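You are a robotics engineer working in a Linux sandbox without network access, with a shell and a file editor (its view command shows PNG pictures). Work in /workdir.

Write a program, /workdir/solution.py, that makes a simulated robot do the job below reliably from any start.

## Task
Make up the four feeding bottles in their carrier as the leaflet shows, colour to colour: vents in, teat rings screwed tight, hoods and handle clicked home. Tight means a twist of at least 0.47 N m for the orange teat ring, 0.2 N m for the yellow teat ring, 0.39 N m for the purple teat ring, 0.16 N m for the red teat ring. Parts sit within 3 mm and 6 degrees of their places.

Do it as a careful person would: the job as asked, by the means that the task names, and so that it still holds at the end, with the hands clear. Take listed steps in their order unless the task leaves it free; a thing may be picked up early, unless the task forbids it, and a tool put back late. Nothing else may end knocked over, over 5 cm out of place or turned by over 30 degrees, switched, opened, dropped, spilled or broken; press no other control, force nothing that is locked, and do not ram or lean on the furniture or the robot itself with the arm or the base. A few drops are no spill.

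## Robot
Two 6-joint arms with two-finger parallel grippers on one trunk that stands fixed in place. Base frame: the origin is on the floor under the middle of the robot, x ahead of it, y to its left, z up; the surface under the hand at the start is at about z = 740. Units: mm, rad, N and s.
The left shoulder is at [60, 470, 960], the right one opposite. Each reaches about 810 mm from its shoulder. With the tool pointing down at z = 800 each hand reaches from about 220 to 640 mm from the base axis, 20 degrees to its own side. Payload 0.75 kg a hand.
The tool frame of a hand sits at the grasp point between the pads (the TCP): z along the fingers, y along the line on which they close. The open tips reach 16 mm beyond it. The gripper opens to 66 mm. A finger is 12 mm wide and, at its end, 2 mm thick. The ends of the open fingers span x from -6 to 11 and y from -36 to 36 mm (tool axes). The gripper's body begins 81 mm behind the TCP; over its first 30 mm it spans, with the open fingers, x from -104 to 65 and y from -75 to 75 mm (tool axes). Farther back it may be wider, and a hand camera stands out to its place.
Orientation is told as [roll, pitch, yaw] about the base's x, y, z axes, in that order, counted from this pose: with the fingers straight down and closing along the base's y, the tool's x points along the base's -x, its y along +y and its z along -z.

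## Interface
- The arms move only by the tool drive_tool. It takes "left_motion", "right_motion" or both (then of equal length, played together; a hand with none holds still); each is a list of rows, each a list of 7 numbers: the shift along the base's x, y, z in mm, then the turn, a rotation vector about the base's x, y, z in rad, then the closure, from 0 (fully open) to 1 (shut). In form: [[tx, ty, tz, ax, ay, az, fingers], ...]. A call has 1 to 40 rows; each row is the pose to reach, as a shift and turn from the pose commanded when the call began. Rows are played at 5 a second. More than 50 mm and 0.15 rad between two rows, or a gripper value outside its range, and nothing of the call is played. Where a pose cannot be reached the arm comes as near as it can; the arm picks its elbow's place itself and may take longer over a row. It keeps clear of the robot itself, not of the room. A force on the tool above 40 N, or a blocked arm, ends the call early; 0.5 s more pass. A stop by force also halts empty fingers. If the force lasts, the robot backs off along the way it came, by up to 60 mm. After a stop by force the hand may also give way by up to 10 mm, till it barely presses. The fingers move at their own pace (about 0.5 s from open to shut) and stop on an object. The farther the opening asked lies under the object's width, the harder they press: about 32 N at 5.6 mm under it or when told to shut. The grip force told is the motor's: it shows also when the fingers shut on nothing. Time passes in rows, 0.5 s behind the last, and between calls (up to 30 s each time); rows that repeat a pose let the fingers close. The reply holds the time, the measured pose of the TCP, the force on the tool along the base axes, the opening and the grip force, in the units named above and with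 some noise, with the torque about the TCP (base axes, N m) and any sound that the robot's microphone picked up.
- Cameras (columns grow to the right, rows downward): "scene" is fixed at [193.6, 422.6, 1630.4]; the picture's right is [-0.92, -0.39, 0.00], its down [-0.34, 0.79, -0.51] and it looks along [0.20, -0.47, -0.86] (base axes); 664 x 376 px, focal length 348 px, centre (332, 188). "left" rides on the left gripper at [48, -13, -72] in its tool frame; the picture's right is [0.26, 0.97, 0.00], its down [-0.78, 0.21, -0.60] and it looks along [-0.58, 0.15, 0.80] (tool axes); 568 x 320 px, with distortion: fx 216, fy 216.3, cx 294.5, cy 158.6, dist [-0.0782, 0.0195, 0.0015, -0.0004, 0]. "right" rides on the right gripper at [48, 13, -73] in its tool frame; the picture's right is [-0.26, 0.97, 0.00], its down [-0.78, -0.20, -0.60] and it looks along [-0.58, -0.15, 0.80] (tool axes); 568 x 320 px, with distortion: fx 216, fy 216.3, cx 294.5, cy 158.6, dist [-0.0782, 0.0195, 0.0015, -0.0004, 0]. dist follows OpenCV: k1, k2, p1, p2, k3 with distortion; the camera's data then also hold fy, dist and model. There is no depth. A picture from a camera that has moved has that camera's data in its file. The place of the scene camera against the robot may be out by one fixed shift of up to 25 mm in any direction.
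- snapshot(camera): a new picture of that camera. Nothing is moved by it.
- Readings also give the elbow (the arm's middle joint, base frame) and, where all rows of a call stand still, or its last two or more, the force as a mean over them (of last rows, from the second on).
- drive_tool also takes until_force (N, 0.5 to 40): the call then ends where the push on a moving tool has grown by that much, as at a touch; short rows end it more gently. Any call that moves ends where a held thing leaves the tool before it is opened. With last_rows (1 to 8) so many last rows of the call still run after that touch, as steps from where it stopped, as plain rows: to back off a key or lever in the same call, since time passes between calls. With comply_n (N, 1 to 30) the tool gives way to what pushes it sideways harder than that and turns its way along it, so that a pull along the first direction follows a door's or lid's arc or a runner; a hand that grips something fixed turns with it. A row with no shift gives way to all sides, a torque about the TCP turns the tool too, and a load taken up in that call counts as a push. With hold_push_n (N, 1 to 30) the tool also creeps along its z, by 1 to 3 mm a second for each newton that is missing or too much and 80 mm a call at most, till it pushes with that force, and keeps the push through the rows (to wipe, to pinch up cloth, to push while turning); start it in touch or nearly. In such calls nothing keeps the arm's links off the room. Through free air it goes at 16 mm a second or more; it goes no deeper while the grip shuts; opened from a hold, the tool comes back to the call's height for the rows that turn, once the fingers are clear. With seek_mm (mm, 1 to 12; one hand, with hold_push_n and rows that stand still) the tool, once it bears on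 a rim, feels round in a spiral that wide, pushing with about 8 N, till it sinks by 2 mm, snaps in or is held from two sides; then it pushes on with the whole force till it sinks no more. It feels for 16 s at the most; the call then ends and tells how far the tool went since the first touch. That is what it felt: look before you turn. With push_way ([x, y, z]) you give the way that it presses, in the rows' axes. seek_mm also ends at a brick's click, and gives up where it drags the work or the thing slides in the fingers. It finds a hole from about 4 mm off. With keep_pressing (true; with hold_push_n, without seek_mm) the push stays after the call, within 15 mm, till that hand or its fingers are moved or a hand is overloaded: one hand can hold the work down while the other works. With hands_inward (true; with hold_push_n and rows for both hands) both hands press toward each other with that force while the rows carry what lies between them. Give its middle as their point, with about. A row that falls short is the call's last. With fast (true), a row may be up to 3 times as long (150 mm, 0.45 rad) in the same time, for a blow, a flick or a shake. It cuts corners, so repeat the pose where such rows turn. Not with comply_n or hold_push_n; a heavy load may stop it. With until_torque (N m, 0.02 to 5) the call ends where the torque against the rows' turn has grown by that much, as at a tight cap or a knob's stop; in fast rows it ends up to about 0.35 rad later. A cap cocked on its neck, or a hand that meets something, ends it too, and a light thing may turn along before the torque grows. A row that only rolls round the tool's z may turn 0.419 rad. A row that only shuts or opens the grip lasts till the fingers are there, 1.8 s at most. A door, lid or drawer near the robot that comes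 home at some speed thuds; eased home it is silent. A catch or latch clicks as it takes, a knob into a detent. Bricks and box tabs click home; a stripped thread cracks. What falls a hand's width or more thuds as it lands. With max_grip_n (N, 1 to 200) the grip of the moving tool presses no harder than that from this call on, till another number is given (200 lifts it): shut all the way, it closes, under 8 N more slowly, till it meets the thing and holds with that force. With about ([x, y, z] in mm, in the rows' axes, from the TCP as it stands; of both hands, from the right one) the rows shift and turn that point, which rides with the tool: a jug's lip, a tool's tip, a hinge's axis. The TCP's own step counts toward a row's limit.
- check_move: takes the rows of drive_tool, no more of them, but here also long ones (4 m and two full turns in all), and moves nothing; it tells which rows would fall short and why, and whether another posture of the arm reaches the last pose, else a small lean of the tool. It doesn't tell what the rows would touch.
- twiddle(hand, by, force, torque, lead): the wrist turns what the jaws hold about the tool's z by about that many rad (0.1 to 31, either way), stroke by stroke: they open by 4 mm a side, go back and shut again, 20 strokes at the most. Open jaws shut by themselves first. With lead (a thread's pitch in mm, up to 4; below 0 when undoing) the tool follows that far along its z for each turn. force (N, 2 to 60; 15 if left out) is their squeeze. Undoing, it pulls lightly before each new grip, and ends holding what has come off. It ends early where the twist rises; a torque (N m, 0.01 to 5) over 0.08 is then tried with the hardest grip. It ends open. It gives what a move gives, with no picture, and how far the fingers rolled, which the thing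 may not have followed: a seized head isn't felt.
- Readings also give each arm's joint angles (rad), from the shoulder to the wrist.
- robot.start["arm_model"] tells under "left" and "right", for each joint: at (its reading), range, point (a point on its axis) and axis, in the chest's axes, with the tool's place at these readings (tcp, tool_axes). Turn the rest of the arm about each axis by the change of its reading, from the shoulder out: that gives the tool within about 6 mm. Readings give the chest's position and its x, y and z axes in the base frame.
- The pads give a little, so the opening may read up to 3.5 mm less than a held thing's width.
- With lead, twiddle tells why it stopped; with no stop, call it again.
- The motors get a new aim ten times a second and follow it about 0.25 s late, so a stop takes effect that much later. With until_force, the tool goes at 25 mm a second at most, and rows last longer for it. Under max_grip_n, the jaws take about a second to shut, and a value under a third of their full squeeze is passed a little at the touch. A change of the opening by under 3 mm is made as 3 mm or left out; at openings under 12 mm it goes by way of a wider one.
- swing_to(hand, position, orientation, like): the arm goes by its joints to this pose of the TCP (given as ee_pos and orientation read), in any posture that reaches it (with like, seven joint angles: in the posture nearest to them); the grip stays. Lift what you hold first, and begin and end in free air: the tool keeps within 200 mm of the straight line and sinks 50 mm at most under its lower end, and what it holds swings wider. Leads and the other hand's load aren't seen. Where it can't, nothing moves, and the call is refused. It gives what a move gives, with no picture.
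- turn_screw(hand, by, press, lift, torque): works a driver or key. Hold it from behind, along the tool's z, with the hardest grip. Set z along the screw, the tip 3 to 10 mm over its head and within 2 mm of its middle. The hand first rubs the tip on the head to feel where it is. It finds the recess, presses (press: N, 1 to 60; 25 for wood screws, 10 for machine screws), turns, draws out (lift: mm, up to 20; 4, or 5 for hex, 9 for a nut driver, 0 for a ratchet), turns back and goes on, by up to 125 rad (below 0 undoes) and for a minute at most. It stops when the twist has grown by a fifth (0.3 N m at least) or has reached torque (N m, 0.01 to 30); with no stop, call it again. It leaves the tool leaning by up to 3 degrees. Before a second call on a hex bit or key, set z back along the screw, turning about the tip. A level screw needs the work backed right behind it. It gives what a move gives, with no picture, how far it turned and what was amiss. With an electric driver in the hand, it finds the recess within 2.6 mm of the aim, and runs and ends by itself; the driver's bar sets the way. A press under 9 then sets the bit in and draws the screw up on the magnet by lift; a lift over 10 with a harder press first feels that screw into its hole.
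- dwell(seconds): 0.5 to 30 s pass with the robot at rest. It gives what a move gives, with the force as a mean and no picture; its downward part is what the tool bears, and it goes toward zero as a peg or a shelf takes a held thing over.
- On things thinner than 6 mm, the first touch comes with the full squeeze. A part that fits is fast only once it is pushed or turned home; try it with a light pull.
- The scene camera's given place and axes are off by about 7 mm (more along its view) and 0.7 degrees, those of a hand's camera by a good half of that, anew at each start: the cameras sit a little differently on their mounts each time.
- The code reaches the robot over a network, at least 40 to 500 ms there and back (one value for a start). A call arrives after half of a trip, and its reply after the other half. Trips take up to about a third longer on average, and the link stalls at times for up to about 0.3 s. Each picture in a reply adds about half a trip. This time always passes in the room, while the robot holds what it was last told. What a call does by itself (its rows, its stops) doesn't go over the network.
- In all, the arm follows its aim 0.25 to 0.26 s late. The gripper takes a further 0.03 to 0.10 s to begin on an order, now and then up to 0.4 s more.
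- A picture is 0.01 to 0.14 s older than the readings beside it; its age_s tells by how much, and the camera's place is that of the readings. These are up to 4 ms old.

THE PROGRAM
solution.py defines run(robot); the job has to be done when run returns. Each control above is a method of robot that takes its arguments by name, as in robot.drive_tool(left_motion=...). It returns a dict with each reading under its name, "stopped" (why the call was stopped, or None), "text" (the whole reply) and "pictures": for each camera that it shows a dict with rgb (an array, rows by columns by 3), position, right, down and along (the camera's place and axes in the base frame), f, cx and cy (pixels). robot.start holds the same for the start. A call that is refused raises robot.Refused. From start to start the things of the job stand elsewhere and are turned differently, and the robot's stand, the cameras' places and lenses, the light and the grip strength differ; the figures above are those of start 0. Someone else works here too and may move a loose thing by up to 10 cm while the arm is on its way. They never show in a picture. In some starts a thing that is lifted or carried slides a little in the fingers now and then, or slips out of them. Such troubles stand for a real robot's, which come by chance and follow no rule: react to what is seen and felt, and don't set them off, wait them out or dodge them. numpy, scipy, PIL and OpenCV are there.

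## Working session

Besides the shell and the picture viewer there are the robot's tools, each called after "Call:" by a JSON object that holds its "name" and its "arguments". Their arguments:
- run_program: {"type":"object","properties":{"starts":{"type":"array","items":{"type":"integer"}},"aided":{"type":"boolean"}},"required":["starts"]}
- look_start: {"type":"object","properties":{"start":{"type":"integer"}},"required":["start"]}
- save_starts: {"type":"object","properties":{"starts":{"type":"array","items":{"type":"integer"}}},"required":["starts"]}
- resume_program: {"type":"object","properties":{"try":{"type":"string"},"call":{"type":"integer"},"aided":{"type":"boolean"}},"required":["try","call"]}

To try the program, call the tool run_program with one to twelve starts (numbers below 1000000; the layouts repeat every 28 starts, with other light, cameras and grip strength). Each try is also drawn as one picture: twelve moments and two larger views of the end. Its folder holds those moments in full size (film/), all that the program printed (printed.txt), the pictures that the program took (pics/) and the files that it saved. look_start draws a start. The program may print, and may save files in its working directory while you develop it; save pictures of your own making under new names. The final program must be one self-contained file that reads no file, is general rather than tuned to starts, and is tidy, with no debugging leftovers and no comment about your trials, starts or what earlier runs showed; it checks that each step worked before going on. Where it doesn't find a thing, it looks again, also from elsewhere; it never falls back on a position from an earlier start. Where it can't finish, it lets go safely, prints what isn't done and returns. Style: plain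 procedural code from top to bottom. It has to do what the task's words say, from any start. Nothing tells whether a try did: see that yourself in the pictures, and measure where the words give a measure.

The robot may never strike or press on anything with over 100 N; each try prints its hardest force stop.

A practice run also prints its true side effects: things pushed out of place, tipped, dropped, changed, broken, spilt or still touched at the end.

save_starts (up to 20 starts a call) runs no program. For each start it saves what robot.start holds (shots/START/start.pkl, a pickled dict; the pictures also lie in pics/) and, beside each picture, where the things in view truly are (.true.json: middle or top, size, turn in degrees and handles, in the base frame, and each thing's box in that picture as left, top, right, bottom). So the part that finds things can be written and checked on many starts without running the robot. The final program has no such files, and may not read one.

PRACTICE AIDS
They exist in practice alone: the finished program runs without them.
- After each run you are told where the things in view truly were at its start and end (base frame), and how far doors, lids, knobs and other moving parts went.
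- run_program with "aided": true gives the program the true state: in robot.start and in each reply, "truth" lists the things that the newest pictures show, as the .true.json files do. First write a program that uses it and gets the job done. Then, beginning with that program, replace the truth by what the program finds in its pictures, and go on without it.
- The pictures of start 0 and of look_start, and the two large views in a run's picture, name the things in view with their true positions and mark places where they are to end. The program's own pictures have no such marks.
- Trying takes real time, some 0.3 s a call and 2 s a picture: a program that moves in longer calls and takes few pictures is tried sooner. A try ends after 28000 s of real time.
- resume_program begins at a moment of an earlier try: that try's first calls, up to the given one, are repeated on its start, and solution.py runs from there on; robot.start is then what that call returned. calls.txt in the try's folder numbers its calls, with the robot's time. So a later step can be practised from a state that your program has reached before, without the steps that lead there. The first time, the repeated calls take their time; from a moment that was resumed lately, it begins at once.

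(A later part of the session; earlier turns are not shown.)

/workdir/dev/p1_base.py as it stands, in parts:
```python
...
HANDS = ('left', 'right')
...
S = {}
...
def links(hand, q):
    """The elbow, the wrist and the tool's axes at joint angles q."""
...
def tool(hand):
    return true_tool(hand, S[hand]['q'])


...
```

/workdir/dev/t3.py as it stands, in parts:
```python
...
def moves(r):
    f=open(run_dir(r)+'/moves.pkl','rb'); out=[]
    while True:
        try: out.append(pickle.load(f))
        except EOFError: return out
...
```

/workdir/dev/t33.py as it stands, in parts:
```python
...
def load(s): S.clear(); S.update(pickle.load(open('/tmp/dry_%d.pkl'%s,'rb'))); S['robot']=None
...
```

```bash
cd /workdir/dev; cat p3_vision.py; cat dbg.py x20.py tail.py mk.sh
```

```text
# ---------------------------------------------------------------- pictures

STRIDE = 2
WOOD = np.array([0.6, 0.482, 0.348])
# Outline of the open finger nearer to the camera and of the farther one: (x, distance from the pad, z) in tool axes.
FINGER_LINES = ([(14.04, 14.27, -12), (8.41, 1.98, 16.33), (8.41, 0.31, 16.33), (-1.56, 0.31, 16.33), (-18.35, 4.9, -30)],
                [(13.94, 13.41, -12), (8.35, 0.86, 16.17), (8.35, -0.77, 16.17), (-1.46, -0.77, 16.17), (-18.53, 4.14, -30)])
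FINGER_HULL = np.array([(8.6, 2, 16.4), (8.6, 0, 16.4), (-1.8, 0, 16.4), (-1.8, 2, 16.4), (14, 14, -12), (14, 0, -12),
                        (20, 21, -28), (23, 5, -45), (24, 27, -45), (-24, 5, -45), (-24, 27, -45), (22, 30, -62), (-24, 30, -62)])


def project(view, Y):
    """Pixels of points that are given in the camera's axes."""
    k1, k2, p1, p2 = view['dist'][:4]
    z = np.maximum(Y[..., 2], 1.0)
    x, y = Y[..., 0] / z, Y[..., 1] / z
    r2 = np.minimum(x * x + y * y, 4.0)
    g = 1 + k1 * r2 + k2 * r2 * r2
    return np.stack([view['f'] * (x * g + 2 * p1 * x * y + p2 * (r2 + 2 * x * x)) + view['cx'],
                     view['fy'] * (y * g + p1 * (r2 + 2 * y * y) + 2 * p2 * x * y) + view['cy']], -1)


def rays(view, uv):
    k1, k2, p1, p2 = view['dist'][:4]
    x = xd = (uv[..., 0] - view['cx']) / view['f']
    y = yd = (uv[..., 1] - view['cy']) / view['fy']
    for _ in range(7):
        r2 = x * x + y * y
        g = 1 + k1 * r2 + k2 * r2 * r2
        x, y = (xd - 2 * p1 * x * y - p2 * (r2 + 2 * x * x)) / g, (yd - p1 * (r2 + 2 * y * y) - 2 * p2 * x * y) / g
    d = np.stack([x, y, np.ones_like(x)], -1)
    return d / np.linalg.norm(d, axis=-1, keepdims=True)


def camera(view):
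    return true_camera(view['hand'], view['q'])


def pixels(view, X):
    return project(view, apply(inverse(camera(view)), X))


def on_level(view, uv, z):
    C = camera(view)
    d = C[:3, :3] @ rays(view, np.asarray(uv, float))
    return C[:3, 3] + d * (z - C[2, 3]) / min(d[2], -0.05)


def balanced(hand, rgb, spread=1):
    """The picture with the camera's colour cast and the brightness set by the wooden top."""
    arm, image = S[hand], rgb.astype(np.float32) / 255
    cast = np.float32(np.median(arm['casts'] or [(1, 1, 1)], 0))
    h, s, v = cv2.split(cv2.cvtColor(cv2.GaussianBlur(image, (0, 0), 1.0) * cast, cv2.COLOR_RGB2HSV))
    wood = image[(np.abs(h - 33) < 8 * spread) & (np.abs(s - 0.42) < 0.12 * spread) & (v > 0.2)]
    if len(wood) > 8000:
        arm['casts'].append(WOOD / WOOD[0] / np.median(wood / wood[:, :1], 0))
        arm['gain'] = WOOD[0] / np.median(wood[:, 0])
    return image * cast * np.float32(arm['gain'])


def shade_maps(image):
    """For each shade, how well each pixel shows it; and the black pixels, which belong to the robot."""
    h, s, v = cv2.split(cv2.cvtColor(cv2.GaussianBlur(image, (0, 0), 0.6), cv2.COLOR_RGB2HSV))
    h = (h + 40) % 360 - 40
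    maps = [ramp(h, -25, -15) * ramp(h, 17, 11) * ramp(s, 0.25, 0.4),
            ramp(h, 11, 17) * ramp(h, 40, 34) * ramp(s + 0.018 * (32 - np.minimum(h, 32)), 0.5, 0.6),
            ramp(h, 39, 45) * ramp(h, 80, 68) * ramp(s, 0.32, 0.48),
            ramp(h, 222, 238) * ramp(h, 315, 295) * ramp(s, 0.17, 0.3),
            ramp(h, 186, 194) * ramp(h, 222, 214) * ramp(s + 0.2 * ramp(v, 0.65, 0.9), 0.4, 0.55),
            ramp(s, 0.2, 0.12) * ramp(v, 0.3, 0.4),
            ramp(h, 110, 130) * ramp(h, 195, 182) * ramp(s, 0.12, 0.2)]
    return np.array(maps, np.float32) * ramp(v, 0.1, 0.16), (v < 0.12) | ((v < 0.25) & (s < 0.22))


def finger_mask(view):
    mask = np.zeros(view['image'].shape[:2], np.uint8)
    to_camera = inverse(nudged(S[view['hand']]['mount'], S[view['hand']]['error'][12:18]))
    for side in (-1, 1):
        Y = apply(to_camera, (FINGER_HULL + (0, view['opening'] / 2, 0)) * (1, side, 1))
        hull = cv2.convexHull((Y[:, :2] / np.maximum(Y[:, 2:], 4)).astype(np.float32))[:, 0]
        rim = np.concatenate([np.linspace(a, b, 24) for a, b in zip(hull, np.roll(hull, -1, 0))])
        cv2.fillPoly(mask, [np.int32(np.round(project(view, np.c_[rim, np.ones(len(rim))] * 100)))], 1)
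    return cv2.dilate(mask, np.ones((3, 3), np.uint8)) > 0


def shrink(image):
    return cv2.blur(image.astype(np.float32), (3, 3))[::STRIDE, ::STRIDE]


def make_view(hand, picture):
    arm = S[hand]
    view = {key: picture[key] for key in ('f', 'fy', 'cx', 'cy', 'dist')}
    arm['q'] = backward(hand, picture_pose(picture) @ inverse(arm['mount']), arm['q'][4])
    view.update(hand=hand, q=arm['q'], opening=arm['opening'], image=balanced(hand, picture['rgb']))
    view['maps'], black = shade_maps(view['image'])
    view['hidden'] = (black | finger_mask(view)).astype(np.float32)
    view['small'] = np.array([shrink(m) for m in view['maps']])
    view['open'] = (shrink(view['hidden']) < 0.3).astype(np.float32)
    if 'rays' not in arm:
        rows, columns = np.mgrid[:black.shape[0]:STRIDE, :black.shape[1]:STRIDE]
        arm['rays'] = rays(view, np.dstack([columns, rows]).astype(float))
    return view


# ---------------------------------------------------------------- what a picture should show

def bodies_of(some):
    return [(thing, part, where(thing) @ part['place']) for thing in some if where(thing)[2, 3] > TABLE / 2 for part in thing['pieces']]


def cast(bodies, origin, directions):
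    """For each ray: the distance to the first body that it meets, the shade there, and that body's number."""
    depth = np.full(len(directions), 1e9)
    shade, owner = np.full((2, len(directions)), -1)
    for number, (_, part, T) in enumerate(bodies):
        profile = part['profile']
        low, high = profile[:, 1].min(), profile[:, 1].max()
        w = apply(T, (0, 0, (low + high) / 2)) - origin
        along = directions @ w
        near = np.nonzero((w @ w - along * np.abs(along)) < profile[:, 0].max() ** 2 + (high - low) ** 2 / 4 + 1)[0]
        if not len(near):
            continue
        o, d = (origin - T[:3, 3]) @ T[:3, :3], directions[near] @ T[:3, :3]
        r0, z0 = profile[:-1, :1], profile[:-1, 1:]
        dr, dz = np.diff(profile, axis=0).T[:, :, None]
        dz = np.where(np.abs(dz) < 0.02, 0.02, dz)
        slope = dr / dz
        radius = r0 + slope * (o[2] - z0)
        a = d[:, 0] ** 2 + d[:, 1] ** 2 - (slope * d[:, 2]) ** 2 + 1e-12
        b = o[0] * d[:, 0] + o[1] * d[:, 1] - radius * slope * d[:, 2]
        square = b * b - a * (o[0] ** 2 + o[1] ** 2 - radius ** 2)
        t = (np.array([-1, 1])[:, None, None] * np.sqrt(np.maximum(square, 0)) - b) / a
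        share = (o[2] + t * d[:, 2] - z0) / dz
        t = np.where((square > 0) & (share >= 0) & (share <= 1) & (t > 0), t, 1e9).min(0)
        first = t.min(0) < depth[near]
        depth[near[first]] = t.min(0)[first]
        shade[near[first]] = part['shades'][t.argmin(0)[first]]
        owner[near[first]] = number
    return depth, shade, owner


def outline_points(part, eye, focal):
    """Points and tangents along the corners and the flanks of a piece, as seen from eye in the piece's axes."""
    profile = part['profile']
    scale = focal / norm(eye - (0, 0, profile[:, 1].mean())) / 3.0
    distance, azimuth = np.hypot(eye[0], eye[1]) + 1e-9, np.arctan2(eye[1], eye[0])
    points, tangents = [np.zeros((0, 3))], [np.zeros((0, 3))]
    for r, z in profile[list(part['sharp'])]:
        if r > 1:
            n = int(np.clip(2 * np.pi * r * scale, 12, 90))
            a = azimuth + (np.arange(n) + 0.5) * 2 * np.pi / n
            points.append(np.c_[r * np.cos(a), r * np.sin(a), np.full(n, z)])
            tangents.append(np.c_[-np.sin(a), np.cos(a), np.zeros(n)])
    for k in range(len(profile) - 1):
        (r, z), (dr, dz) = profile[k], profile[k + 1] - profile[k]
        if k in part['sharp'] and k + 1 in part['sharp'] and abs(dz) > 0.1:
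            cosine = (r + dr / dz * (eye[2] - z)) / distance
            if abs(cosine) < 1:
                n = int(max(1, np.hypot(dr, dz) * scale * distance / norm(eye)))
                for side in (-1, 1):
                    out = heading(azimuth + side * np.arccos(cosine))
                    points.append(out * r + UP * z + (np.arange(n)[:, None] + 0.5) / n * (out * dr + UP * dz))
                    tangents.append(np.tile(unit(out * dr + UP * dz), (n, 1)))
    return np.concatenate(points), np.concatenate(tangents)


def sample(image, uv, outside=0.0):
    return map_coordinates(image, [uv[..., 1], uv[..., 0]], order=1, cval=outside)


def expected_edges(view, wanted):
    """For each wanted thing: the points of its outline that should be seen, with outward normals and inner shades."""
    C = camera(view)
    to_camera = inverse(C)
    bodies = bodies_of(S['things'])
    found = []
    for number, (thing, part, T) in enumerate(bodies):
        if not among(thing, wanted):
            continue
        points, tangents = outline_points(part, apply(inverse(T), C[:3, 3]), view['f'])
        Y = apply(to_camera @ T, points)
        uv = project(view, Y)
        along = project(view, apply(to_camera @ T, points + 0.01 * tangents)) - uv
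        normal = along[:, ::-1] * (1, -1) / (np.linalg.norm(along, axis=1, keepdims=True) + 1e-12)
        keep = (Y[:, 2] > 0.4 * np.linalg.norm(Y, axis=1)) & (sample(view['hidden'], uv, 1.0) < 0.5)
        found.append(np.c_[apply(part['place'], points), uv, normal, np.linalg.norm(Y, axis=1), np.full(len(Y), number)][keep])
    found = np.concatenate(found + [np.zeros((0, 9))])
    points, uv, normal, distance, number = found[:, :3], found[:, 3:5], found[:, 5:7], found[:, 7], found[:, 8].astype(int)
    probes = np.concatenate([uv + step * normal for step in (0.15, -0.15, 1.8, -1.8)])
    depth, shade, owner = (a.reshape(4, -1) for a in cast(bodies, C[:3, 3], rays(view, probes) @ C[:3, :3].T))
    own = (owner[:2] == number) & (shade[:2] < SHADES.index('green')) & (np.abs(depth[:2] - distance) < 6)
    keep = (own[0] != own[1]) & (shade[0] != shade[1]) & (shade[0] == shade[2]) & (shade[1] == shade[3])
    keep &= depth[:2].min(0) > distance - 6
    normal = np.where(own[0][:, None], -normal, normal)
    inner = np.where(own[0], shade[0], shade[1])
    edges = []
    for thing in wanted:
        mine = keep & np.isin(number, [k for k, body in enumerate(bodies) if body[0] is thing])
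        if mine.sum() >= 4:
            edges.append((thing, points[mine], normal[mine], inner[mine]))
    return edges


def find_edges(view, uv, normal, inner, reach):
    """Searches along the normals for the pixel where the inner shade ends; also tells which were found and open to view."""
    steps = np.arange(-reach - 3, reach + 3.01, 0.5)
    line = uv[:, None] + steps[None, :, None] * normal[:, None]
    colour = np.stack([sample(view['image'][..., k], line) for k in range(3)], -1)
    shade = map_coordinates(view['maps'], [np.repeat(inner[:, None], len(steps), 1), line[..., 1], line[..., 0]], order=1)
    hidden = sample(view['hidden'], line, 1.0)
    k, row = np.arange(6, len(steps) - 6), np.arange(len(uv))
    step = colour[:, k - 1] - colour[:, k + 1]
    score = np.linalg.norm(step - 0.6 * step.mean(-1, keepdims=True), axis=-1) * np.exp(-0.5 * (steps[k] / reach) ** 2)
    score *= np.maximum(shade[:, k - 3] + shade[:, k - 4] - shade[:, k + 3] - shade[:, k + 5], 0) / 2
    best = k[score.argmax(1)]
    inside, outside = colour[row, best - 3], colour[row, best + 3]
    axis = inside - outside - 0.6 * (inside - outside).mean(-1, keepdims=True)
    share = np.stack([((colour[row, best + j] - outside) * axis).sum(-1) for j in range(-3, 4)], 1)
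    share = np.clip(share / (((inside - outside) * axis).sum(-1, keepdims=True) + 1e-9), 0, 1)
    offset = steps[best] - 1.75 + 0.5 * share.sum(1)
    free = np.max([hidden[row, best + j] for j in (-4, 0, 4, 6)], 0) < 0.3
    free &= (inner != SHADES.index('white')) | (shade.min(1) < 0.5)
    return uv + offset[:, None] * normal, free & (score.max(1) > 0.008), free


def match_mask(view, mask, shade, reach, ignore=None):
    """Slides a predicted patch over the picture. Gives the best overlap, its shift in pixels and the share in view."""
    pad = int(reach / STRIDE) + 1
    rim = 3
    hull = np.zeros((np.ptp(rows) + 2 * rim + 1, np.ptp(columns) + 2 * rim + 1), np.uint8)
    inside = np.zeros(hull.shape, np.float32)
    inside[rows - rows.min() + rim, columns - columns.min() + rim] = 1
    cv2.fillConvexPoly(hull, cv2.convexHull(np.argwhere(inside)[:, ::-1].astype(np.int32)), 1)
    around = cv2.dilate(hull, cv2.getStructuringElement(cv2.MORPH_ELLIPSE, (2 * rim + 1,) * 2)) - inside
    if ignore is not None:
        around *= 1 - np.pad(ignore, rim)[rows.min():rows.max() + 2 * rim + 1, columns.min():columns.max() + 2 * rim + 1]
    window = np.s_[rows.min():rows.max() + 2 * (rim + pad) + 1, columns.min():columns.max() + 2 * (rim + pad) + 1]
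    visible = np.pad(view['open'], rim + pad)[window]
    shown = np.pad(view['small'][shade], rim + pad)[window] * visible
    hit, spill, area = (cv2.matchTemplate(a, b.astype(np.float32), cv2.TM_CCORR)
                        for a, b in ((shown, inside), (shown, around), (visible, inside)))
    score = hit / (area + spill + 0.05 * len(rows) + 2)
    away = np.hypot(*np.mgrid[-pad:pad + 1, -pad:pad + 1]) / pad
    row, column = np.unravel_index((score - 0.05 * away ** 2).argmax(), score.shape)
    return score[row, column], np.array([column - pad, row - pad]) * float(STRIDE), area[row, column] / len(rows)


# ---------------------------------------------------------------- the filter

def normal_rows(view, C, X, normal, origin):
    """How far points move along their normals in the picture for a twist of their thing about origin."""
    Y = apply(inverse(C), X)
    uv = project(view, Y)
    slope = np.stack([((project(view, Y + step) - uv) * normal).sum(1) / 0.01 for step in np.eye(3) * 0.01], 1) @ C[:3, :3].T
    return uv, np.c_[slope, np.cross(X - origin, slope) * CRAD]


def relative_jacobian(thing, C, camera_jacobian):
    return thing_jacobian(thing) - lever(where(thing)[:3, 3] - C[:3, 3]) @ camera_jacobian


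def correct(view, sights, saved, change, spread, floor):
    """One robust step of the filter. A sight is (thing, points in its axes, normals, pixels where they were found)."""
    P = S['P']
    floor = np.diag(np.square([floor] * 3 + [2 * floor] * 3))
    camera_jacobian = arm_jacobian(true_camera, view['hand'], view['q'])
    links = [relative_jacobian(sight[0], camera(view), camera_jacobian) for sight in sights]
    for width in (3 * spread, 1.5 * spread, spread):
        C = camera(view)
        H, g = np.zeros(P.shape), np.zeros(len(P))
        for (thing, points, normal, found), link in zip(sights, links):
            T = where(thing)
            uv, J = normal_rows(view, C, apply(T, points), normal, T[:3, 3])
            residual = ((uv - found) * normal).sum(1)
            weight = 1 / (spread ** 2 + residual ** 2 * (spread / width) ** 2)
            information = J.T @ (J * weight[:, None])
            cap = np.linalg.inv(np.eye(6) + information @ floor)
< truncated lines 280-296 >
..._sights(view, wanted):
    """Finds each patch of colour near where it is expected; marks the things that should be in plain view."""
    C = camera(view)
    bodies = bodies_of(S['things'])
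    points, shades, owner = render(view, bodies)
    camera_jacobian = arm_jacobian(true_camera, view['hand'], view['q'])
    sights = []
    own = [np.array([body[0] is thing for body in bodies] + [False])[owner] for thing in wanted]
    for (thing, mine), shade in product(zip(wanted, own), range(SHADES.index('white'))):
        mask = mine & (shades == shade)
        area = view['open'][mask].sum()
        if area < 12:
            continue
        X = points[mask].mean(0)
        uv, J = normal_rows(view, C, np.array([X, X]), np.eye(2), where(thing)[:3, 3])
        J = J @ relative_jacobian(thing, C, camera_jacobian)
        reach = np.clip(3 * np.sqrt(np.linalg.eigvalsh(J @ S['P'] @ J.T).max()), 6, 90)
        others = cv2.dilate(((shades == shade) & ~mine).astype(np.uint8), np.ones((3, 3), np.uint8))
        score, shift, share = match_mask(view, mask, shade, reach, others)
        if score > 0.35 and share > 0.3:
            sights.append((thing, apply(inverse(where(thing)), [X, X]), np.eye(2), uv + shift))
        central = angle(X - C[:3, 3], C[:3, 2]) < 0.85 and sample(1 - view['hidden'], uv[:1])[0] > 0.5
        central &= thing['on'] is not None or unit(X - C[:3, 3])[2] < -0.3 and mask[1:-1, 1:-1].sum() == mask.sum()
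        thing['shown'] |= central and area > max(30, 0.5 * mask.sum())
    return sights


def forget_posture(hand):
    """What was learnt about the arm's error near its last posture fades as the arm moves."""
    arm = S[hand]
    kept = 0.0 if arm['looked'] is None else 0.97 * np.exp(-norm(arm['q'] - arm['looked']) / 0.6)
    local = slice(ARM_STATE[hand].start + 18, ARM_STATE[hand].stop)
    arm['error'][18:] *= kept
    S['P'][local, :] *= kept
    S['P'][:, local] *= kept
    S['P'][local, local] += np.diag(ARM_SIGMA[18:] ** 2) * (1 - kept ** 2)
    arm['looked'] = arm['q']


def absorb(view, wanted):
    """Fits things to a picture. A thing's support is then the share of its open outline that was found, its points their number."""
    for thing in wanted:
        thing.update(support=0.0, points=0, shown=False)
    saved, change, posterior = save_state(), np.zeros(len(S['P'])), S['P']
    coarse = coarse_sights(view, wanted)
    if not coarse:
        return
    change, _ = correct(view, coarse, saved, change, 3.0, 1.0)
    wanted = [t for t in wanted if any(sight[0] is t for sight in coarse) or t['kind'] == 'handle' and t['on'] in HANDS]
    for reach in (7, 4, 3, 2):
        if reach in (7, 3):
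            edges = expected_edges(view, wanted)
        sights = []
        for thing, points, normal, inner in edges:
            Y = apply(inverse(camera(view)) @ where(thing), points)
            uv = project(view, Y)
            found, good, free = find_edges(view, uv, normal, inner, reach)
            close = good & (np.linalg.norm(found - uv, axis=1) < np.maximum(1.0, 0.5 * view['f'] / np.linalg.norm(Y, axis=1)))
            thing.update(support=close.sum() / (free.sum() + 3), points=close.sum())
            if good.sum() >= 4 and (reach > 3 or thing['support'] > 0.3):
                sights.append((thing, points[good], normal[good], found[good]))
        change, posterior = correct(view, sights, saved, change, 0.3 * reach, 0.25)
    S['P'] = posterior


def calibrate_mount(view):
    """Finds where the camera truly sits on the hand from the outline of the open fingers, which are dark and without colour."""
    arm = S[view['hand']]
    points, tangents = [], []
    for side in (-1, 1):
        line = np.array(FINGER_LINES[0 if side * arm['mount'][1, 3] > 0 else 1]) + (0, view['opening'] / 2, 0)
        line = line * (1, side, 1)
        for k, shares in ((0, np.linspace(0, 0.9, 14)), (2, np.linspace(0.25, 0.75, 4)), (3, np.linspace(0.08, 1, 16))):
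            points.append(line[k] + shares[:, None] * (line[k + 1] - line[k]))
            tangents.append(np.tile(-side * unit(line[k + 1] - line[k]), (len(shares), 1)))
    points, tangents = np.concatenate(points), np.concatenate(tangents)
    image = cv2.GaussianBlur(view['image'], (0, 0), 0.6)
    bright = image.max(-1)
    behind = cv2.GaussianBlur(np.maximum(ramp(bright - image.min(-1), 0.05, 0.15), ramp(bright, 0.35, 0.65)), (0, 0), 1.5)
    state = slice(ARM_STATE[view['hand']].start + 12, ARM_STATE[view['hand']].start + 18)
    P, before, change = S['P'], save_state(), np.zeros(len(S['P']))
    to_camera = inverse(arm['mount'])
    along = project(view, apply(to_camera, points + 0.01 * tangents)) - project(view, apply(to_camera, points))
    normal = along[:, ::-1] * (1, -1) / np.linalg.norm(along, axis=1, keepdims=True)
    shifts = np.mgrid[-12:13, -12:13, -15:16:1.5].reshape(3, -1).T
    uv = project(view, apply(to_camera, points - shifts[:, None]))
    change[state][:3] = shifts[(sample(behind, uv + 3 * normal) - sample(behind, uv - 3 * normal)).sum(1).argmax()] - arm['error'][12:15]
    for reach in (4, 3, 2, 2):
        set_state(before, change)
        C = nudged(arm['mount'], arm['error'][12:18])
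        uv, slope = normal_rows(view, C, points, normal, C[:3, 3])
        steps = np.arange(-reach - 3, reach + 3.01, 0.5)
        line = sample(bright, uv[:, None] + steps[None, :, None] * normal[:, None])
        k, row = np.arange(6, len(steps) - 6), np.arange(len(uv))
        best = k[((line[:, k + 1] - line[:, k - 1]) * np.exp(-0.5 * (steps[k] / reach) ** 2)).argmax(1)]
        dark, light = line[row, best - 4], line[row, best + 5]
        share = np.stack([(light - line[row, best + j]) / (light - dark + 1e-6) for j in range(-4, 6)], 1)
        offset = steps[best] - 2.25 + 0.5 * np.clip(share, 0, 1).sum(1)
        weight = (light - dark > 0.1) / (0.1 * reach ** 2 + offset ** 2)
        J = np.zeros((len(uv), len(P)))
        J[:, state] = -slope
        H = J.T @ (J * weight[:, None])
        posterior = np.linalg.solve(np.eye(len(P)) + P @ H, P)
        change = posterior @ (H @ change + J.T @ (weight * offset))
    good = np.mean((light - dark > 0.1) & (np.abs(offset) < 0.7)) > 0.65 and norm(change[state][3:]) < 1.4
    set_state(before, change * good)
    S['P'] = (posterior + posterior.T) / 2 if good else P
    return good


# ---- dev only
import pickle, time, os, sys, functools
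np.set_printoptions(precision=1,suppress=True,linewidth=220)
cv2.setNumThreads(1)
class Abort(Exception): pass
class Spy:
    def __init__(s,r): s.r=r; s.start=r.start; s.Refused=r.Refused; s.n=0; s.truth=r.start.get('truth'); s.t=0
    def __getattr__(s,name):
        def f(**k):
            if s.t>LIMIT[0] or LIMIT[1]<0: checkpoint('abort'); raise Abort()
            try: r=getattr(s.r,name)(**k); s.n+=1
            except s.Refused as e: s.n+=1; say('!! REFUSED',name,str(e)[:300]); raise
            if 'time_s' in r: s.t=r['time_s']
            if name=='snapshot': s.truth=r.get('truth'); s.pic=r['pictures']
            else:
                extra=[l for l in r['text'].split('\n') if l and not l.startswith(('left_','right_','chest','time_s','left joints','right joints',' stops so','stops so'))]
                if extra or name!='drive_tool': say('!!',name[:5],*[e[:330] for e in extra])
            return r
        return f
DEPTH=[0]; LIMIT=[3000,12]
def say(*a): print(f"[{S['robot'].n} {S['robot'].t:.0f}]"+' '*DEPTH[0],*a,file=open('log.txt','a'))
def brief(h,tag=''):
    r=S['reply']; T=tool(h)
    say(f"{tag} p={T[:3,3]} F={np.array(r.get(h+'_mean force',r[h+'_ft_force']))} T={r[h+'_torque']} op={r[h+'_opening']} gf={r[h+'_grip_force']}")
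def state(): return {k:v for k,v in S.items() if k not in('robot',)}
def checkpoint(name):
    d=state(); d={**d,**{h:{k:v for k,v in S[h].items() if k!='rays'} for h in HANDS}}
    pickle.dump((d,S['robot'].n),open(f"ck_{S['robot'].n}_{name}.pkl",'wb'))
def restore(robot,path):
    if not path.endswith('pkl'): import glob; path=glob.glob('/workdir/runs/%s/ck_%s_*.pkl'%tuple(path.split(':')))[0]
    d,n=pickle.load(open(path,'rb')); S.clear(); S.update(d); S['robot']=robot; robot.n=n
    if 'left_ee_pos' in robot.start: take_readings(robot.start)
TRUE={'carrier':('bottle carrier',18),'bottle':('banded',56),'ring':('teat ring',28.5),'hood':('hood',24),'vent':('vent',37.2),'handle':('handle',97)}
FIT=[np.zeros(3)]
def matches():
    for t in S['things']:
        if t['kind'] not in TRUE: continue
        key,h=TRUE[t['kind']]; T=where(t); c=apply(T,(0,0,h))
        cand=[u for u in S['robot'].truth or [] if key in u['name'] and (t['colour'] is None or t['colour'] in u['name'])]
        u=min(cand,key=lambda u:norm(c-u['centre'])) if cand else None
        if u and t['kind']=='vent' and norm(c-u['centre'])>30 and not t['shown']: u=None
        yield t,T,c,u
def errors():
    out=[]; M=list(matches()); A=lambda c:np.array([[1,0,-c[1]/300],[0,1,(c[0]-450)/300]])
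    good=[(A(c),(c-u['centre'])[:2]) for t,T,c,u in M if u and t['on'] is None and t['support']>.5 and t['kind']!='vent' and norm(c-u['centre'])<20]
    if good:
        J=np.concatenate([g[0] for g in good]+[np.eye(3)*.7]); r=np.concatenate([g[1] for g in good]+[FIT[0]*.7]); FIT[0]=np.linalg.lstsq(J,r,rcond=None)[0]
    for t,T,c,u in M:
        e=''
        if u:
            d=c-u['centre']-np.r_[A(c)@FIT[0],0]; dt=np.degrees(angle(T[:3,2],UP))-u['tilt']
            if norm(d)>2.2 or abs(dt)>3 or t['on'] in HANDS: e='(%d,%d,%d|%d)'%(*np.round(d),round(dt))
        if (t['shown'] and t['support']<.5) or t['lost'] or (e and (t['on'] in HANDS or t['support']>0 or norm(d)>6)):
            out.append((t['colour'] or '')[:1]+t['kind'][0].upper()+('a' if t['kind']=='handle' else '')+('*' if t['on'] in HANDS else '')+('!' if t['lost'] else '')+'%d'%min(9,t['support']*10)+e)
    return 'ok%d '%sum(t['support']>=.5 for t in S['things'])+' '.join(out)
def short(a):
    if isinstance(a,dict): return a.get('name','{}')
    if isinstance(a,np.ndarray): return str(a[:3,3]) if a.shape==(4,4) else str(a) if a.size<7 else 'arr'
    if isinstance(a,(tuple,list)): return '('+','.join(short(x) for x in a[:4])+')'
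    if callable(a): return 'fn'
    return '%.2f'%a if isinstance(a,float) else str(a)
def trace(name,before=True,ck=False):
    f=globals()[name]
    def g(*a,**k):
        if ck and DEPTH[0]<=ck-1: checkpoint(name)
        if before: say(name,*[short(x) for x in a])
        DEPTH[0]+=1; t=time.process_time()
        try: r=f(*a,**k)
        finally: DEPTH[0]-=1
        if r is False or r is None and name in('route','viewpoint'): LIMIT[1]-=name!='viewpoint'; say(name,'FAILED',*([] if before else [short(x) for x in a]))
        return r
    globals()[name]=g
_look=look
def look(hand):
    t=time.process_time(); before=pickle.dumps({**state(),**{h:{k:v for k,v in S[h].items() if k!='rays'} for h in HANDS}}); v=_look(hand)
    p=dict(S['robot'].pic[hand]); p['rgb']=cv2.imencode('.png',p['rgb'])[1]
    os.makedirs('looks',exist_ok=True); pickle.dump((hand,p,before,S['robot'].truth),open(f"looks/{S['robot'].n}.pkl",'wb'))
    say('look',hand[0],'%.1fs'%(time.process_time()-t),errors()); return v
_settle=settle
def settle(hand,T,*a,**k):
    d0=twist(tool(hand),T); n=S['robot'].n; r=_settle(hand,T,*a,**k); d=twist(tool(hand),T)
    if norm(d[:3])>1.3: say('settle',d0[:3],'->',d,S['robot'].n-n)
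    return r
for _n in('route','viewpoint'): trace(_n,False)
for _n in('seat_bottle','fit_vent','screw_ring','click_hood','click_handle'):
    if _n in globals(): trace(_n,True,1)
for _n in('pick','place','rest','confirm','press'): trace(_n)
for _n in('hover','aim_at','travel','take','approach'): trace(_n,False)
_lower=lower
def lower(hand,aim,height,*a):
    r=_lower(hand,aim,height,*a); say('lower %.0f'%height,twist(aim(height),tool(hand))[:3],np.array(S['reply'][hand+'_ft_force']),r); return r
_set_grip=set_grip
def set_grip(hand,o,**k):
    r=_set_grip(hand,o,**k)
    if o==0: say('shut',hand[0],S['reply'][hand+'_opening'],S['reply'][hand+'_grip_force'])
    return r
_pick=pick
def pick(hand,thing,grip,az):
    g=grips_of(thing)[grip]; say('grip h%.0f tilt %.0f flip %d'%(g[0],np.degrees(g[4]),g[5])); return _pick(hand,thing,grip,az)
_confirm=confirm
def confirm(thing,seat,hand):
    global put
    p=put
    def q(t,*a): say('seen at',t['pose'][:3,3]-seat[:3,3],t['pose'][:2,2]*57); return p(t,*a)
    put=lambda t,*a:(q if t is thing and sys._getframe(1).f_code.co_name=='confirm' else p)(t,*a)
    try: return _confirm(thing,seat,hand)
    finally: put=p
for _n in('land_ring','start_thread','tighten','run_down','leave_to_right','renew_grip','lose','release_ring','hold_out','put_down','search'): trace(_n)
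_felt=felt_twist
def felt_twist():
    v=_felt(); b=held_by('left'); say('twist %.2f q5 %.2f left %.2f'%(v,S['right']['q'][5],S['reply']['left_torque'][2]),apply(inverse(where(b)),tool('right')[:3,3]) if b else '',S['right']['opening']); return v
_lean=lean_on
def lean_on(hand,q,force,*a):
    r=_lean(hand,q,force,*a)
    if force[2]: say("lean %.0f"%force[2],twist(sys._getframe(1).f_locals.get("T",true_tool(hand,q)),tool(hand))[:3],np.array(S['reply'][hand+'_ft_force']),r)
    return r
_turn=turn_ring
def turn_ring(axis,hold,heights,roll,**k):
    b=held_by('left'); rel=lambda:(inverse(where(b))@tool('right')@hold)[:3,3] if b else ''; a=rel(); r=_turn(axis,hold,heights,roll,**k); say('turn',a,'->',rel(),'q5 %.2f'%S['right']['q'][5],r); return r
_tighten=tighten
def tighten(b,r,h):
    v=_tighten(b,r,h); say('taken %.2f'%v,r['name']); return v
_astray=astray
def astray(t):
    v=_astray(t)
    if v: say('ASTRAY',t['name'],t['pose'][:3,3],t['pose'][:3,2]*57)
    return v
_lower2=lower
def lower(hand,aim,height,*a):
    t=held_by(hand)
    if t is not None and t['kind']=='handle': say('foot',(where(t)-where(the('carrier')))[:3,3])
    return _lower2(hand,aim,height,*a)
trace('line_up')
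_follow=follow
def follow(hand,path,free=True,**o):
    A=S[hand]; q0,l0,c0=A['q'].copy(),A['lag'].copy(),command(hand); aims=aims_for(hand,path+path[-1:]); r=_follow(hand,path,free,**o); R=S['reply']
    pickle.dump(dict(n=S['robot'].n,hand=hand,q0=q0,lag0=l0,c0=c0,path=np.array(path),aims=np.array(aims),q=A['q'].copy(),lag=A['lag'].copy(),free=free,done=r,held=held_by(hand) is not None,F=R[hand+'_ft_force'],T=R[hand+'_torque'],by=sys._getframe(2).f_code.co_name),open('moves.pkl','ab'))
    return r
_whole=run
def run(robot):
    robot=Spy(robot); LIMIT[:]=[2600,30]; _whole(robot); checkpoint('end'); print('t %.0f calls %d cpu %.0f'%(robot.t,robot.n,time.process_time()))

_run=run
def run(robot):
    try: _run(robot)
    except Abort: print('ABORT')
    except Exception:
        import traceback; open('trace.txt','w').write(traceback.format_exc()); print(traceback.format_exc()[-500:]); checkpoint('crash')
#!/bin/bash
# mk.sh [extra files]: builds solution.py
cd /workdir; cat dev/p[0-9]_*.py "$@" > solution.py; python3 -m py_compile solution.py
```

```bash
cd /workdir/dev; W=260 ./lg.sh 043_137 812 835; cat lg.sh; cat t6.py
```

```text
[812 1390] look r 0.2s ok2 pH*7(1,0,0|2)
[812 1390] place right purple ring [0. 0. 14.] True
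[815 1399] look r 0.2s ok7 pH*7(-1,-1,-2|0) oH0
[816 1399] look l 0.5s ok13 pH*6(-1,-1,-1|-1)
[819 1405] !! drive the left upper arm leant on something, up to 4 N
[819 1405] settle [-0.8 5. -6.6] -> [0.5 2.2 4.2 1.5 -0.5 0.2] 3
[820 1405] look r 0.2s ok7 pH*7(-2,0,-2|-2) pR0 oH0
[821 1405] look l 0.3s ok12 pH*6(-2,0,-1|-3)
[822 1408] !! drive the left upper arm leant on something, up to 6 N
[822 1408] settle [1.1 2.1 4.1] -> [-6.4 -0.9 -7.6 -1.9 0.4 1.] 1
[823 1411] !! drive the left upper arm leant on something, up to 6 N
[823 1411] lower 34 [4.4 -0.8 -2.6] [0.3 -0.7 1.5] False
[824 1413] !! drive the left upper arm leant on something, up to 6 N
[825 1413] look r 0.2s ok7 pH*6(-1,-1,0|-3) oH0
[826 1413] look l 0.2s ok11 pH*7(-1,-1,0|-3)
[827 1416] !! drive the left upper arm leant on something, up to 6 N
[827 1416] settle [-3.6 -1.6 -7.1] -> [-3.8 -0.3 -0.8 0. -0.6 0.3] 1
[828 1416] look r 0.2s ok6 pH*7(0,-1,0|-3) oH0
[829 1416] look l 0.2s ok11 pH*7(0,-1,-1|-3)
[830 1418] !! drive the left upper arm leant on something, up to 5 N
[830 1418] settle [-3. -0.3 -0.6] -> [-3.5 -0.3 -1. 0.1 -0.3 0.3] 1
[831 1418] look r 0.2s ok7 pH*7(-1,-1,0|-3) oH0
[832 1418] look l 0.2s ok11 pH*7(-1,-1,0|-3)
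[833 1421] !! drive the left upper arm leant on something, up to 6 N
[833 1421] settle [-2.8 -0.3 -1.] -> [-2.4 -0.5 -1.6 0.2 -0.6 0.4] 1
[834 1423] !! drive the left upper arm leant on something, up to 6 N
[834 1423] lower 34 [2.4 1.8 5.4] [4.9 8.8 0.] False
[835 1425] !! drive the left upper arm leant on something, up to 6 N
#!/bin/bash
# lg.sh run from to [exclude regex]
d=/workdir/runs/${1/_/_start}
awk -v a=$2 -v b=$3 '{n=substr($1,2)+0} n>=a&&n<=b' $d/log.txt | grep -Ev "${4:-^\$}" | sed -E 's/ +/ /g; s/\[ /[/g; s/ \]/]/g' | cut -c1-${W:-260}
exec(open('/workdir/dev/dv.py').read())
ims=[]
for a in sys.argv[1:]:
    r,n=a.split(':'); v,im=relook(r,int(n)); ims.append(im)
    print(a,[(t['name'],"%.2f"%t["support"],'LOST'*t['lost']) for t in S['things'] if t['on'] in HANDS or t['shown'] and t['support']<.6])
sheet(ims)
```

```bash
cd /workdir/dev; cat dv.py; cat > t12.py <<'E'
exec(open('/workdir/dev/dv.py').read())
import pickle
hand,p,before,truth=pickle.load(open('/workdir/runs/043_start137/looks/821.pkl','rb'))
S.clear(); S.update(pickle.loads(before))
np.set_printoptions(precision=2,suppress=True)
for h in HANDS:
    q=S[h]['q']; e,w,R=links(h,q); print(h,'q',q,'sh',S[h]['shoulder'],'elbow',e,'wrist',w,'tool',tool(h)[:3,3],R[:,2])
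print(S['reply']['text'])
E
python3 t12.py; W=260 ./lg.sh 043_137 780 812
```

```text
# dev helpers: load the parts into this namespace
import os
os.environ['OMP_NUM_THREADS']='1';os.environ['OPENBLAS_NUM_THREADS']='1'
import glob,pickle,json,time,sys,types
for _f in sorted(glob.glob('/workdir/dev/p[0-9]_*.py')): exec(compile(open(_f).read(),_f,'exec'))
from mont import mont
cv2.setNumThreads(1)
np.set_printoptions(precision=2,suppress=True,linewidth=190)
def fake(start): return types.SimpleNamespace(start=start)
def overlay(view,s=1.15,some=None,hid=False):
    im=cv2.resize((np.clip(view['image'],0,1)[...,::-1]**.8*255).astype(np.uint8),None,fx=s,fy=s,interpolation=cv2.INTER_CUBIC)
    if hid:
        cs,_=cv2.findContours(cv2.resize(view['hidden'],im.shape[1::-1]).round().astype(np.uint8),cv2.RETR_LIST,cv2.CHAIN_APPROX_NONE); cv2.drawContours(im,cs,-1,(255,0,255),1)
    for thing,points,normal,inner in expected_edges(view,some or S['things']):
        uv=pixels(view,apply(where(thing),points)); f,good,free=find_edges(view,uv,normal,inner,2); r=((uv-f)*normal).sum(1)
        for a,e,g in zip(uv,r,good): cv2.circle(im,tuple(np.int32(((a+.5)*s-.5)*16)),11,(0,0,255) if not g else (0,255,0) if abs(e)<.7 else (255,255,255) if e>0 else (0,0,0),-1,cv2.LINE_AA,4)
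    return im

def run_dir(r): return glob.glob(f'/workdir/runs/{r}*')[0] if '_' not in r else '/workdir/runs/'+r.replace('_','_start').replace('startstart','start')
def load_look(r,n):
    hand,p,before,truth=pickle.load(open(f'{run_dir(r)}/looks/{n}.pkl','rb')); p['rgb']=cv2.imdecode(p['rgb'],1)
    S.clear(); S.update(pickle.loads(before)); S['robot']=types.SimpleNamespace(snapshot=lambda camera:dict(pictures={camera:p}),truth=truth,n=n,t=0); return hand,p
def load_ck(r,n):
    d,n=pickle.load(open(glob.glob(f'{run_dir(r)}/ck_{n}_*.pkl')[0],'rb')); S.clear(); S.update(d); S['robot']=types.SimpleNamespace(n=n,t=0,truth=None)
def relook(r,n,s=1.12,hid=False):
    hand,p=load_look(r,n); v=look(hand); im=overlay(v,s,hid=hid); cv2.putText(im,f'{n} {hand}',(4,14),0,.45,(255,255,255)); return v,im
def sheet(ims,cols=2,name='a'):
    h=max(i.shape[0] for i in ims); w=max(i.shape[1] for i in ims); ims=[np.pad(i,((0,h-i.shape[0]),(0,w-i.shape[1]),(0,0))) for i in ims]
    ims+= [ims[0]*0]*(-len(ims)%cols); cv2.imwrite(f'/workdir/v/{name}.png',np.vstack([np.hstack(ims[k:k+cols]) for k in range(0,len(ims),cols)]))
def reshape():
    for t in S['things']: t['pieces']=shape(t['kind'],t['colour'])
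_ll=load_look
def load_look(r,n): x=_ll(r,n); reshape(); return x

_ll2=load_look
def load_look(r,n):
    hand,p=_ll2(r,n)
    if 'casts' not in S[hand]:
        f=f'/tmp/cast_{r}_{hand}.pkl'; S[hand]['casts']=[]; S[hand]['gain']=g=float(np.ravel(S[hand].get('gain',1.0))[0])
        if not os.path.exists(f):
            L=[pickle.load(open(x,'rb')) for x in sorted(glob.glob(run_dir(r)+'/looks/*.pkl'),key=lambda x:int(os.path.basename(x)[:-4]))[:14]]
            for k,l in enumerate([l for l in L if l[0]==hand]): balanced(hand,cv2.imdecode(l[1]['rgb'],1),1+(k==0))
            pickle.dump(S[hand]['casts'],open(f,'wb'))
        S[hand]['casts']=pickle.load(open(f,'rb')); S[hand]['gain']=g
    return hand,p
left q [ 0.8  -0.6   2.14  0.15  0.98 -0.36] sh [ 59.9 469.9 960. ] elbow [ -24.33  557.25 1240.73] wrist [ 183.75  341.46 1252.6 ] tool [ 247.46  235.75 1100.31] [ 0.32 -0.51 -0.8 ]
right q [ 1.09  0.75  0.9  -0.15  1.24 -2.57] sh [  59.9 -470.1  960. ] elbow [ 174.   -250.76 1140.1 ] wrist [ 312.03   14.57 1116.87] tool [365.48  42.87 926.41] [ 0.25  0.16 -0.96]
time_s: 1405.3
left_ee_pos: [248.0, 239.8, 1093.1]
left_orientation: [0.087, -0.641, -1.152]
left_ft_force: [0.5, -2.6, 1.9]
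left_torque: [0.03, 0.1, 0.02]
left_opening: 65.9
left_grip_force: 0.0
left_joint angles: [0.805, -0.602, 0.0, 2.135, 0.147, 0.981, -0.363]
left_elbow: [-24.0, 556.8, 1241.0]
right_ee_pos: [361.9, 46.3, 926.0]
right_orientation: [-0.009, 0.297, -2.594]
right_ft_force: [-1.8, -5.4, 0.9]
right_torque: [0.08, -0.04, -0.07]
right_opening: 44.8
right_grip_force: 10.1
right_joint angles: [1.089, 0.745, 0.0, 0.902, -0.154, 1.236, -2.571]
right_elbow: [173.9, -251.1, 1139.9]
right joints allow a turn about the tool's z of: [5.585, -0.349]
the left upper arm leant on something, up to 4 N
chest position: [-0.0, -0.2, 960.0]
chest axes: [[1.0, 0.0, -0.0001], [0.0, 1.0, 0.0002], [0.0001, -0.0002, 1.0]]
[782 1346] settle [-1.8 -0.8 -6.8] -> [-0.5 1.3 1. 0.2 0.2 0.4] 3
[783 1346] look r 0.1s ok2 oH*7(0,-1,0|-4)
[784 1346] look l 0.2s ok12 oH*8(0,-1,0|-4)
[787 1351] settle [0.3 1.2 0.6] -> [-2.4 2.2 -0.1 0.3 -0.3 0.2] 3
[788 1353] lower 34 [2. -1.3 0.7] [7.2 8.6 -0.5] True
[789 1355] lower 4 [2.7 -0. 2.9] [0.7 -0.1 4.6] True
[790 1356] settle [-2.7 0. -2.9] -> [-2.3 -0.1 -1.8 -0.5 0.4 0.3] 1
[791 1358] shut r 46.2 31.8
[792 1360] lean -10 [1.4 -1.1 4.1] [0.7 2.2 10.4] True
[793 1362] lean -18 [0.4 -1.3 3.5] [-0.2 1.2 18.] True
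[794 1364] lean -24 [-2.7 -3.6 -0.4] [-3.6 -3.9 21.5] True
[795 1366] !! drive heard: snap
[795 1366] lean -28 [-1.5 -3.1 -5.2] [-4.5 -5.3 23.9] True
[798 1371] confirm orange hood [0. 0. 14.] right
[799 1371] look r 0.2s ok6 
[800 1371] look l 0.2s ok12 
[800 1371] seen at [0.4 -0.7 -0.9] [-0.9 0.]
[800 1371] put_down left
[800 1371] put_down right
[800 1371] click_hood purple hood
[800 1371] grip h14 tilt 20 flip 1
[800 1371] pick right purple hood 4 51
[802 1377] look r 0.1s ok2 
[805 1382] settle [-1.9 0.1 1.1] -> [-2.2 0.4 -0.4 -0.2 0.2 0.3] 2
[806 1382] look r 0.1s ok2 
[809 1387] settle [-1. 2.4 0.7] -> [-0.1 0.8 1.5 -0.1 -0.5 0.4] 2
[810 1389] shut r 45.4 8.5
[812 1390] look r 0.2s ok2 pH*7(1,0,0|2)
[812 1390] place right purple ring [0. 0. 14.] True
```

View /workdir/runs/043_start137/film.png

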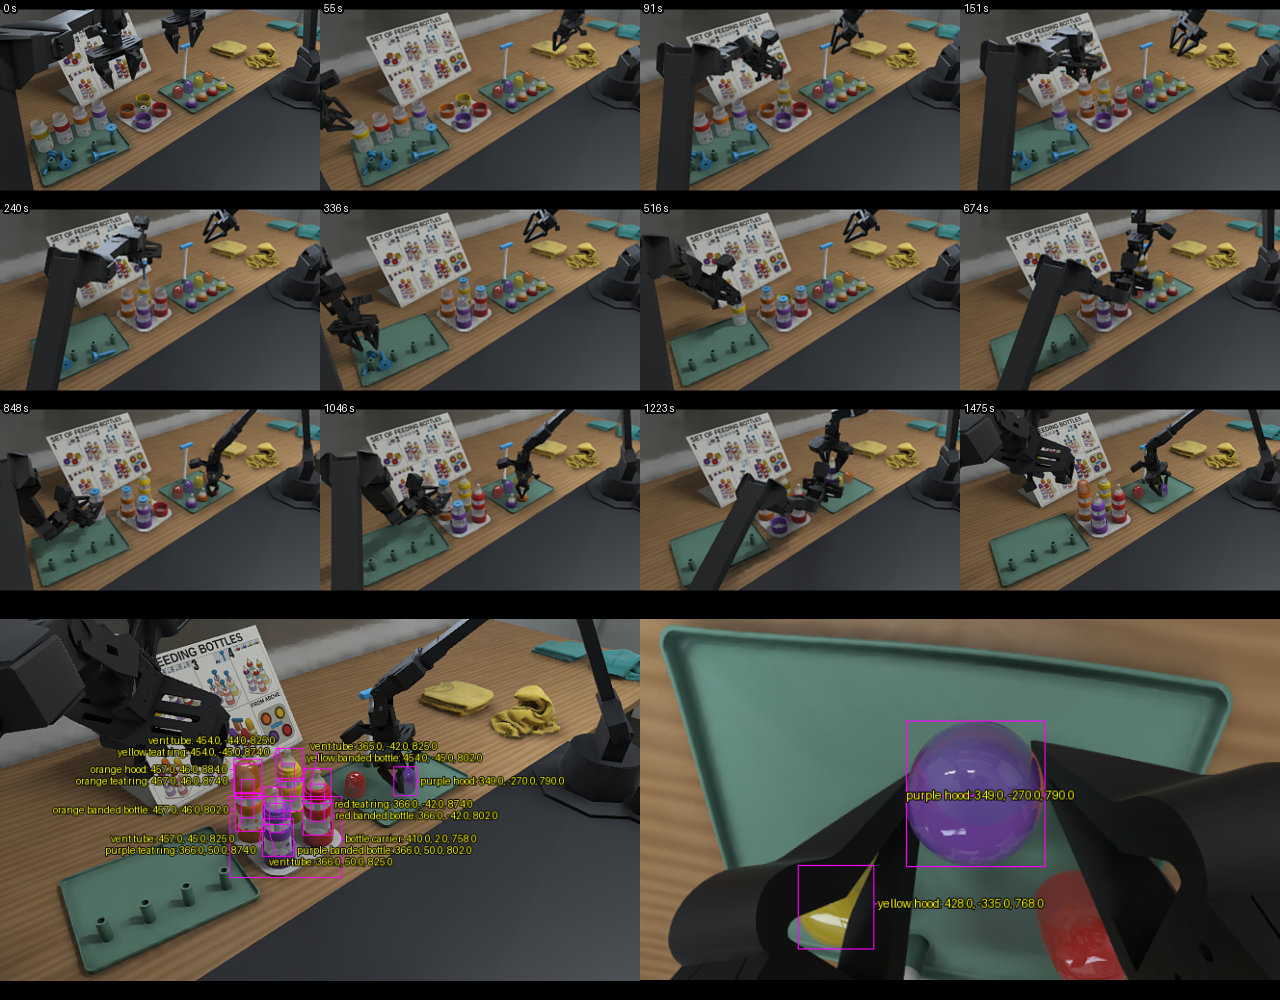

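```bash
cd /workdir/dev; grep -l "leant on" ../runs/0[34]*/log.txt | while read f; do echo $f $(grep -c "leant on" $f) $(grep "leant on" $f | head -1 | cut -c1-120); done; cat > t12.py <<'E'
exec(open('/workdir/dev/dv.py').read())
np.set_printoptions(precision=3,suppress=True)
for n in (740,760,770,783,799,802,812,815,816,820,825,850):
    fs=[k for k in range(n,n+9) if os.path.exists(f'/workdir/runs/043_start137/looks/{k}.pkl')]
    if not fs: continue
    hand,p,before,truth=pickle.load(open(f'/workdir/runs/043_start137/looks/{fs[0]}.pkl','rb'))
    s=pickle.loads(before); print(fs[0],s['left']['q'],s['reply']['left_elbow'])
rows=[]
for d in sorted(glob.glob('/workdir/runs/04[3]_*')+glob.glob('/workdir/runs/038_*')+glob.glob('/workdir/runs/032_*')):
    f=open(d+'/moves.pkl','rb'); M=[]
    while True:
        try: M.append(pickle.load(f))
        except EOFError: break
    out=[]
    for h in HANDS:
        Q=np.array([q for m in M if m['hand']==h for q in [m['q']]]); k=Q[:,1].argmin(); out.append(Q[k][:3])
    print(d[-12:],*out)
E
python3 t12.py
```

```text
../runs/043_start137/log.txt 22 [819 1405] !! drive the left upper arm leant on something, up to 4 N
741 [ 0.698  0.701  2.045 -0.782 -1.12   0.24 ] [243.0, 316.1, 1151.0]
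763 [ 0.589  0.769  2.196 -0.824 -1.344  0.097] [268.9, 330.0, 1134.2]
773 [ 0.961 -0.393  1.982 -0.194  0.898  0.172] [25.8, 518.9, 1260.1]
783 [ 0.962 -0.396  1.977 -0.181  0.9    0.16 ] [25.1, 520.1, 1259.9]
799 [ 0.962 -0.398  1.972 -0.182  0.901  0.161] [25.1, 520.1, 1259.9]
802 [ 0.961 -0.4    1.974 -0.181  0.899  0.159] [25.1, 520.1, 1259.9]
812 [ 0.961 -0.4    1.972 -0.181  0.9    0.159] [25.0, 521.2, 1260.1]
815 [ 0.803 -0.602  2.129  0.149  0.981 -0.363] [-24.0, 556.8, 1241.0]
816 [ 0.803 -0.602  2.129  0.149  0.981 -0.363] [-24.0, 556.8, 1241.0]
820 [ 0.804 -0.604  2.135  0.147  0.979 -0.362] [-24.0, 556.8, 1241.0]
825 [ 0.804 -0.604  2.136  0.146  0.98  -0.361] [-24.0, 556.8, 1241.0]
852 [ 0.8   -0.605  2.14   0.147  0.98  -0.367] [-25.1, 556.9, 1240.9]Traceback (most recent call last):
  File "/workdir/dev/t12.py", line 10, in <module>
    f=open(d+'/moves.pkl','rb'); M=[]
FileNotFoundError: [Errno 2] No such file or directory: '/workdir/runs/032_start44/moves.pkl'
```

```bash
cd /workdir/dev; cat > t12.py <<'E'
exec(open('/workdir/dev/dv.py').read())
np.set_printoptions(precision=3,suppress=True)
for d in sorted(glob.glob('/workdir/runs/04[3]_*')+glob.glob('/workdir/runs/038_*')):
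    if not os.path.exists(d+'/moves.pkl'): continue
    f=open(d+'/moves.pkl','rb'); M=[]
    while True:
        try: M.append(pickle.load(f))
        except EOFError: break
    out=[]
    for h in HANDS:
        Q=np.array([q for m in M if m['hand']==h for q in [m['q']]]); k=Q[:,1].argmin(); out.append(Q[k][:3]); out.append((Q[:,1]<-.45).sum())
    print(d[-12:],*out)
import pickle
st=pickle.load(open('/workdir/shots/137/start.pkl','rb')); print(st['arm_model']['left']['range'],st['arm_model']['left']['at'])
E
python3 t12.py
```

```text
/038_start55 [ 0.364 -0.399  1.963] 0 [ 0.336 -0.417  1.971] 0
/038_start56 [ 0.31  -0.413  1.967] 0 [ 0.542 -0.529  2.283] 1
/038_start57 [ 0.353 -0.404  1.959] 0 [ 0.583 -0.639  2.345] 2
/038_start58 [ 0.674 -0.785  2.407] 1 [ 0.924 -0.406  2.203] 0
/038_start66 [ 0.662 -0.877  2.249] 2 [ 0.383 -0.416  1.977] 0
/038_start67 [ 0.878 -0.393  1.976] 0 [ 1.043 -0.645  2.294] 2
/038_start68 [ 0.532 -0.406  2.19 ] 0 [ 0.645 -0.469  2.238] 1
/038_start73 [ 0.337 -0.403  1.958] 0 [ 0.364 -0.397  1.963] 0
/038_start82 [ 0.742 -0.623  2.138] 1 [ 0.77  -0.573  2.32 ] 1
/038_start89 [ 0.419 -0.429  2.211] 0 [ 0.286 -0.412  1.996] 0
/038_start90 [ 0.552 -0.583  2.122] 1 [ 0.363 -0.426  1.982] 0
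/038_start91 [ 0.914 -0.603  2.119] 1 [ 0.329 -0.403  1.97 ] 0
043_start104 [ 0.691 -0.524  2.279] 1 [ 0.576 -0.436  2.16 ] 0
043_start105 [ 0.895 -0.84   2.238] 5 [ 0.942 -0.538  2.289] 1
043_start118 [ 0.559 -0.553  2.099] 1 [ 0.96  -0.459  2.186] 1
043_start120 [ 1.085 -0.682  2.168] 3 [ 0.623 -0.405  2.209] 0
043_start127 [ 0.834 -0.849  2.238] 3 [ 0.714 -0.416  2.171] 0
043_start128 [ 0.856 -0.533  2.089] 1 [ 0.939 -0.639  2.287] 3
043_start137 [ 0.803 -0.602  2.129] 1 [ 0.741 -0.576  2.302] 1
043_start152 [ 0.573 -0.382  2.15 ] 0 [ 0.641 -0.45   2.224] 1
043_start158 [ 0.814 -0.56   2.294] 1 [ 0.59  -0.683  2.363] 2
/043_start58 [ 0.672 -0.895  2.259] 3 [ 0.914 -0.409  2.197] 0
/043_start68 [ 0.333 -0.368  1.929] 0 [ 0.644 -0.468  2.238] 1
/043_start89 [ 0.39  -0.444  2.216] 0 [ 0.307 -0.413  1.971] 0
[[-3.05433, 3.05433], [-1.81514, 1.22173], [0.0, 0.0], [0.03491, 3.10669], [-3.05433, 3.05433], [-1.8326, 2.19911], [-3.05433, 3.05433]] [0.90076, 0.27367, 0.00017, 1.38841, 0.0, 1.50325, 0.8964]
```

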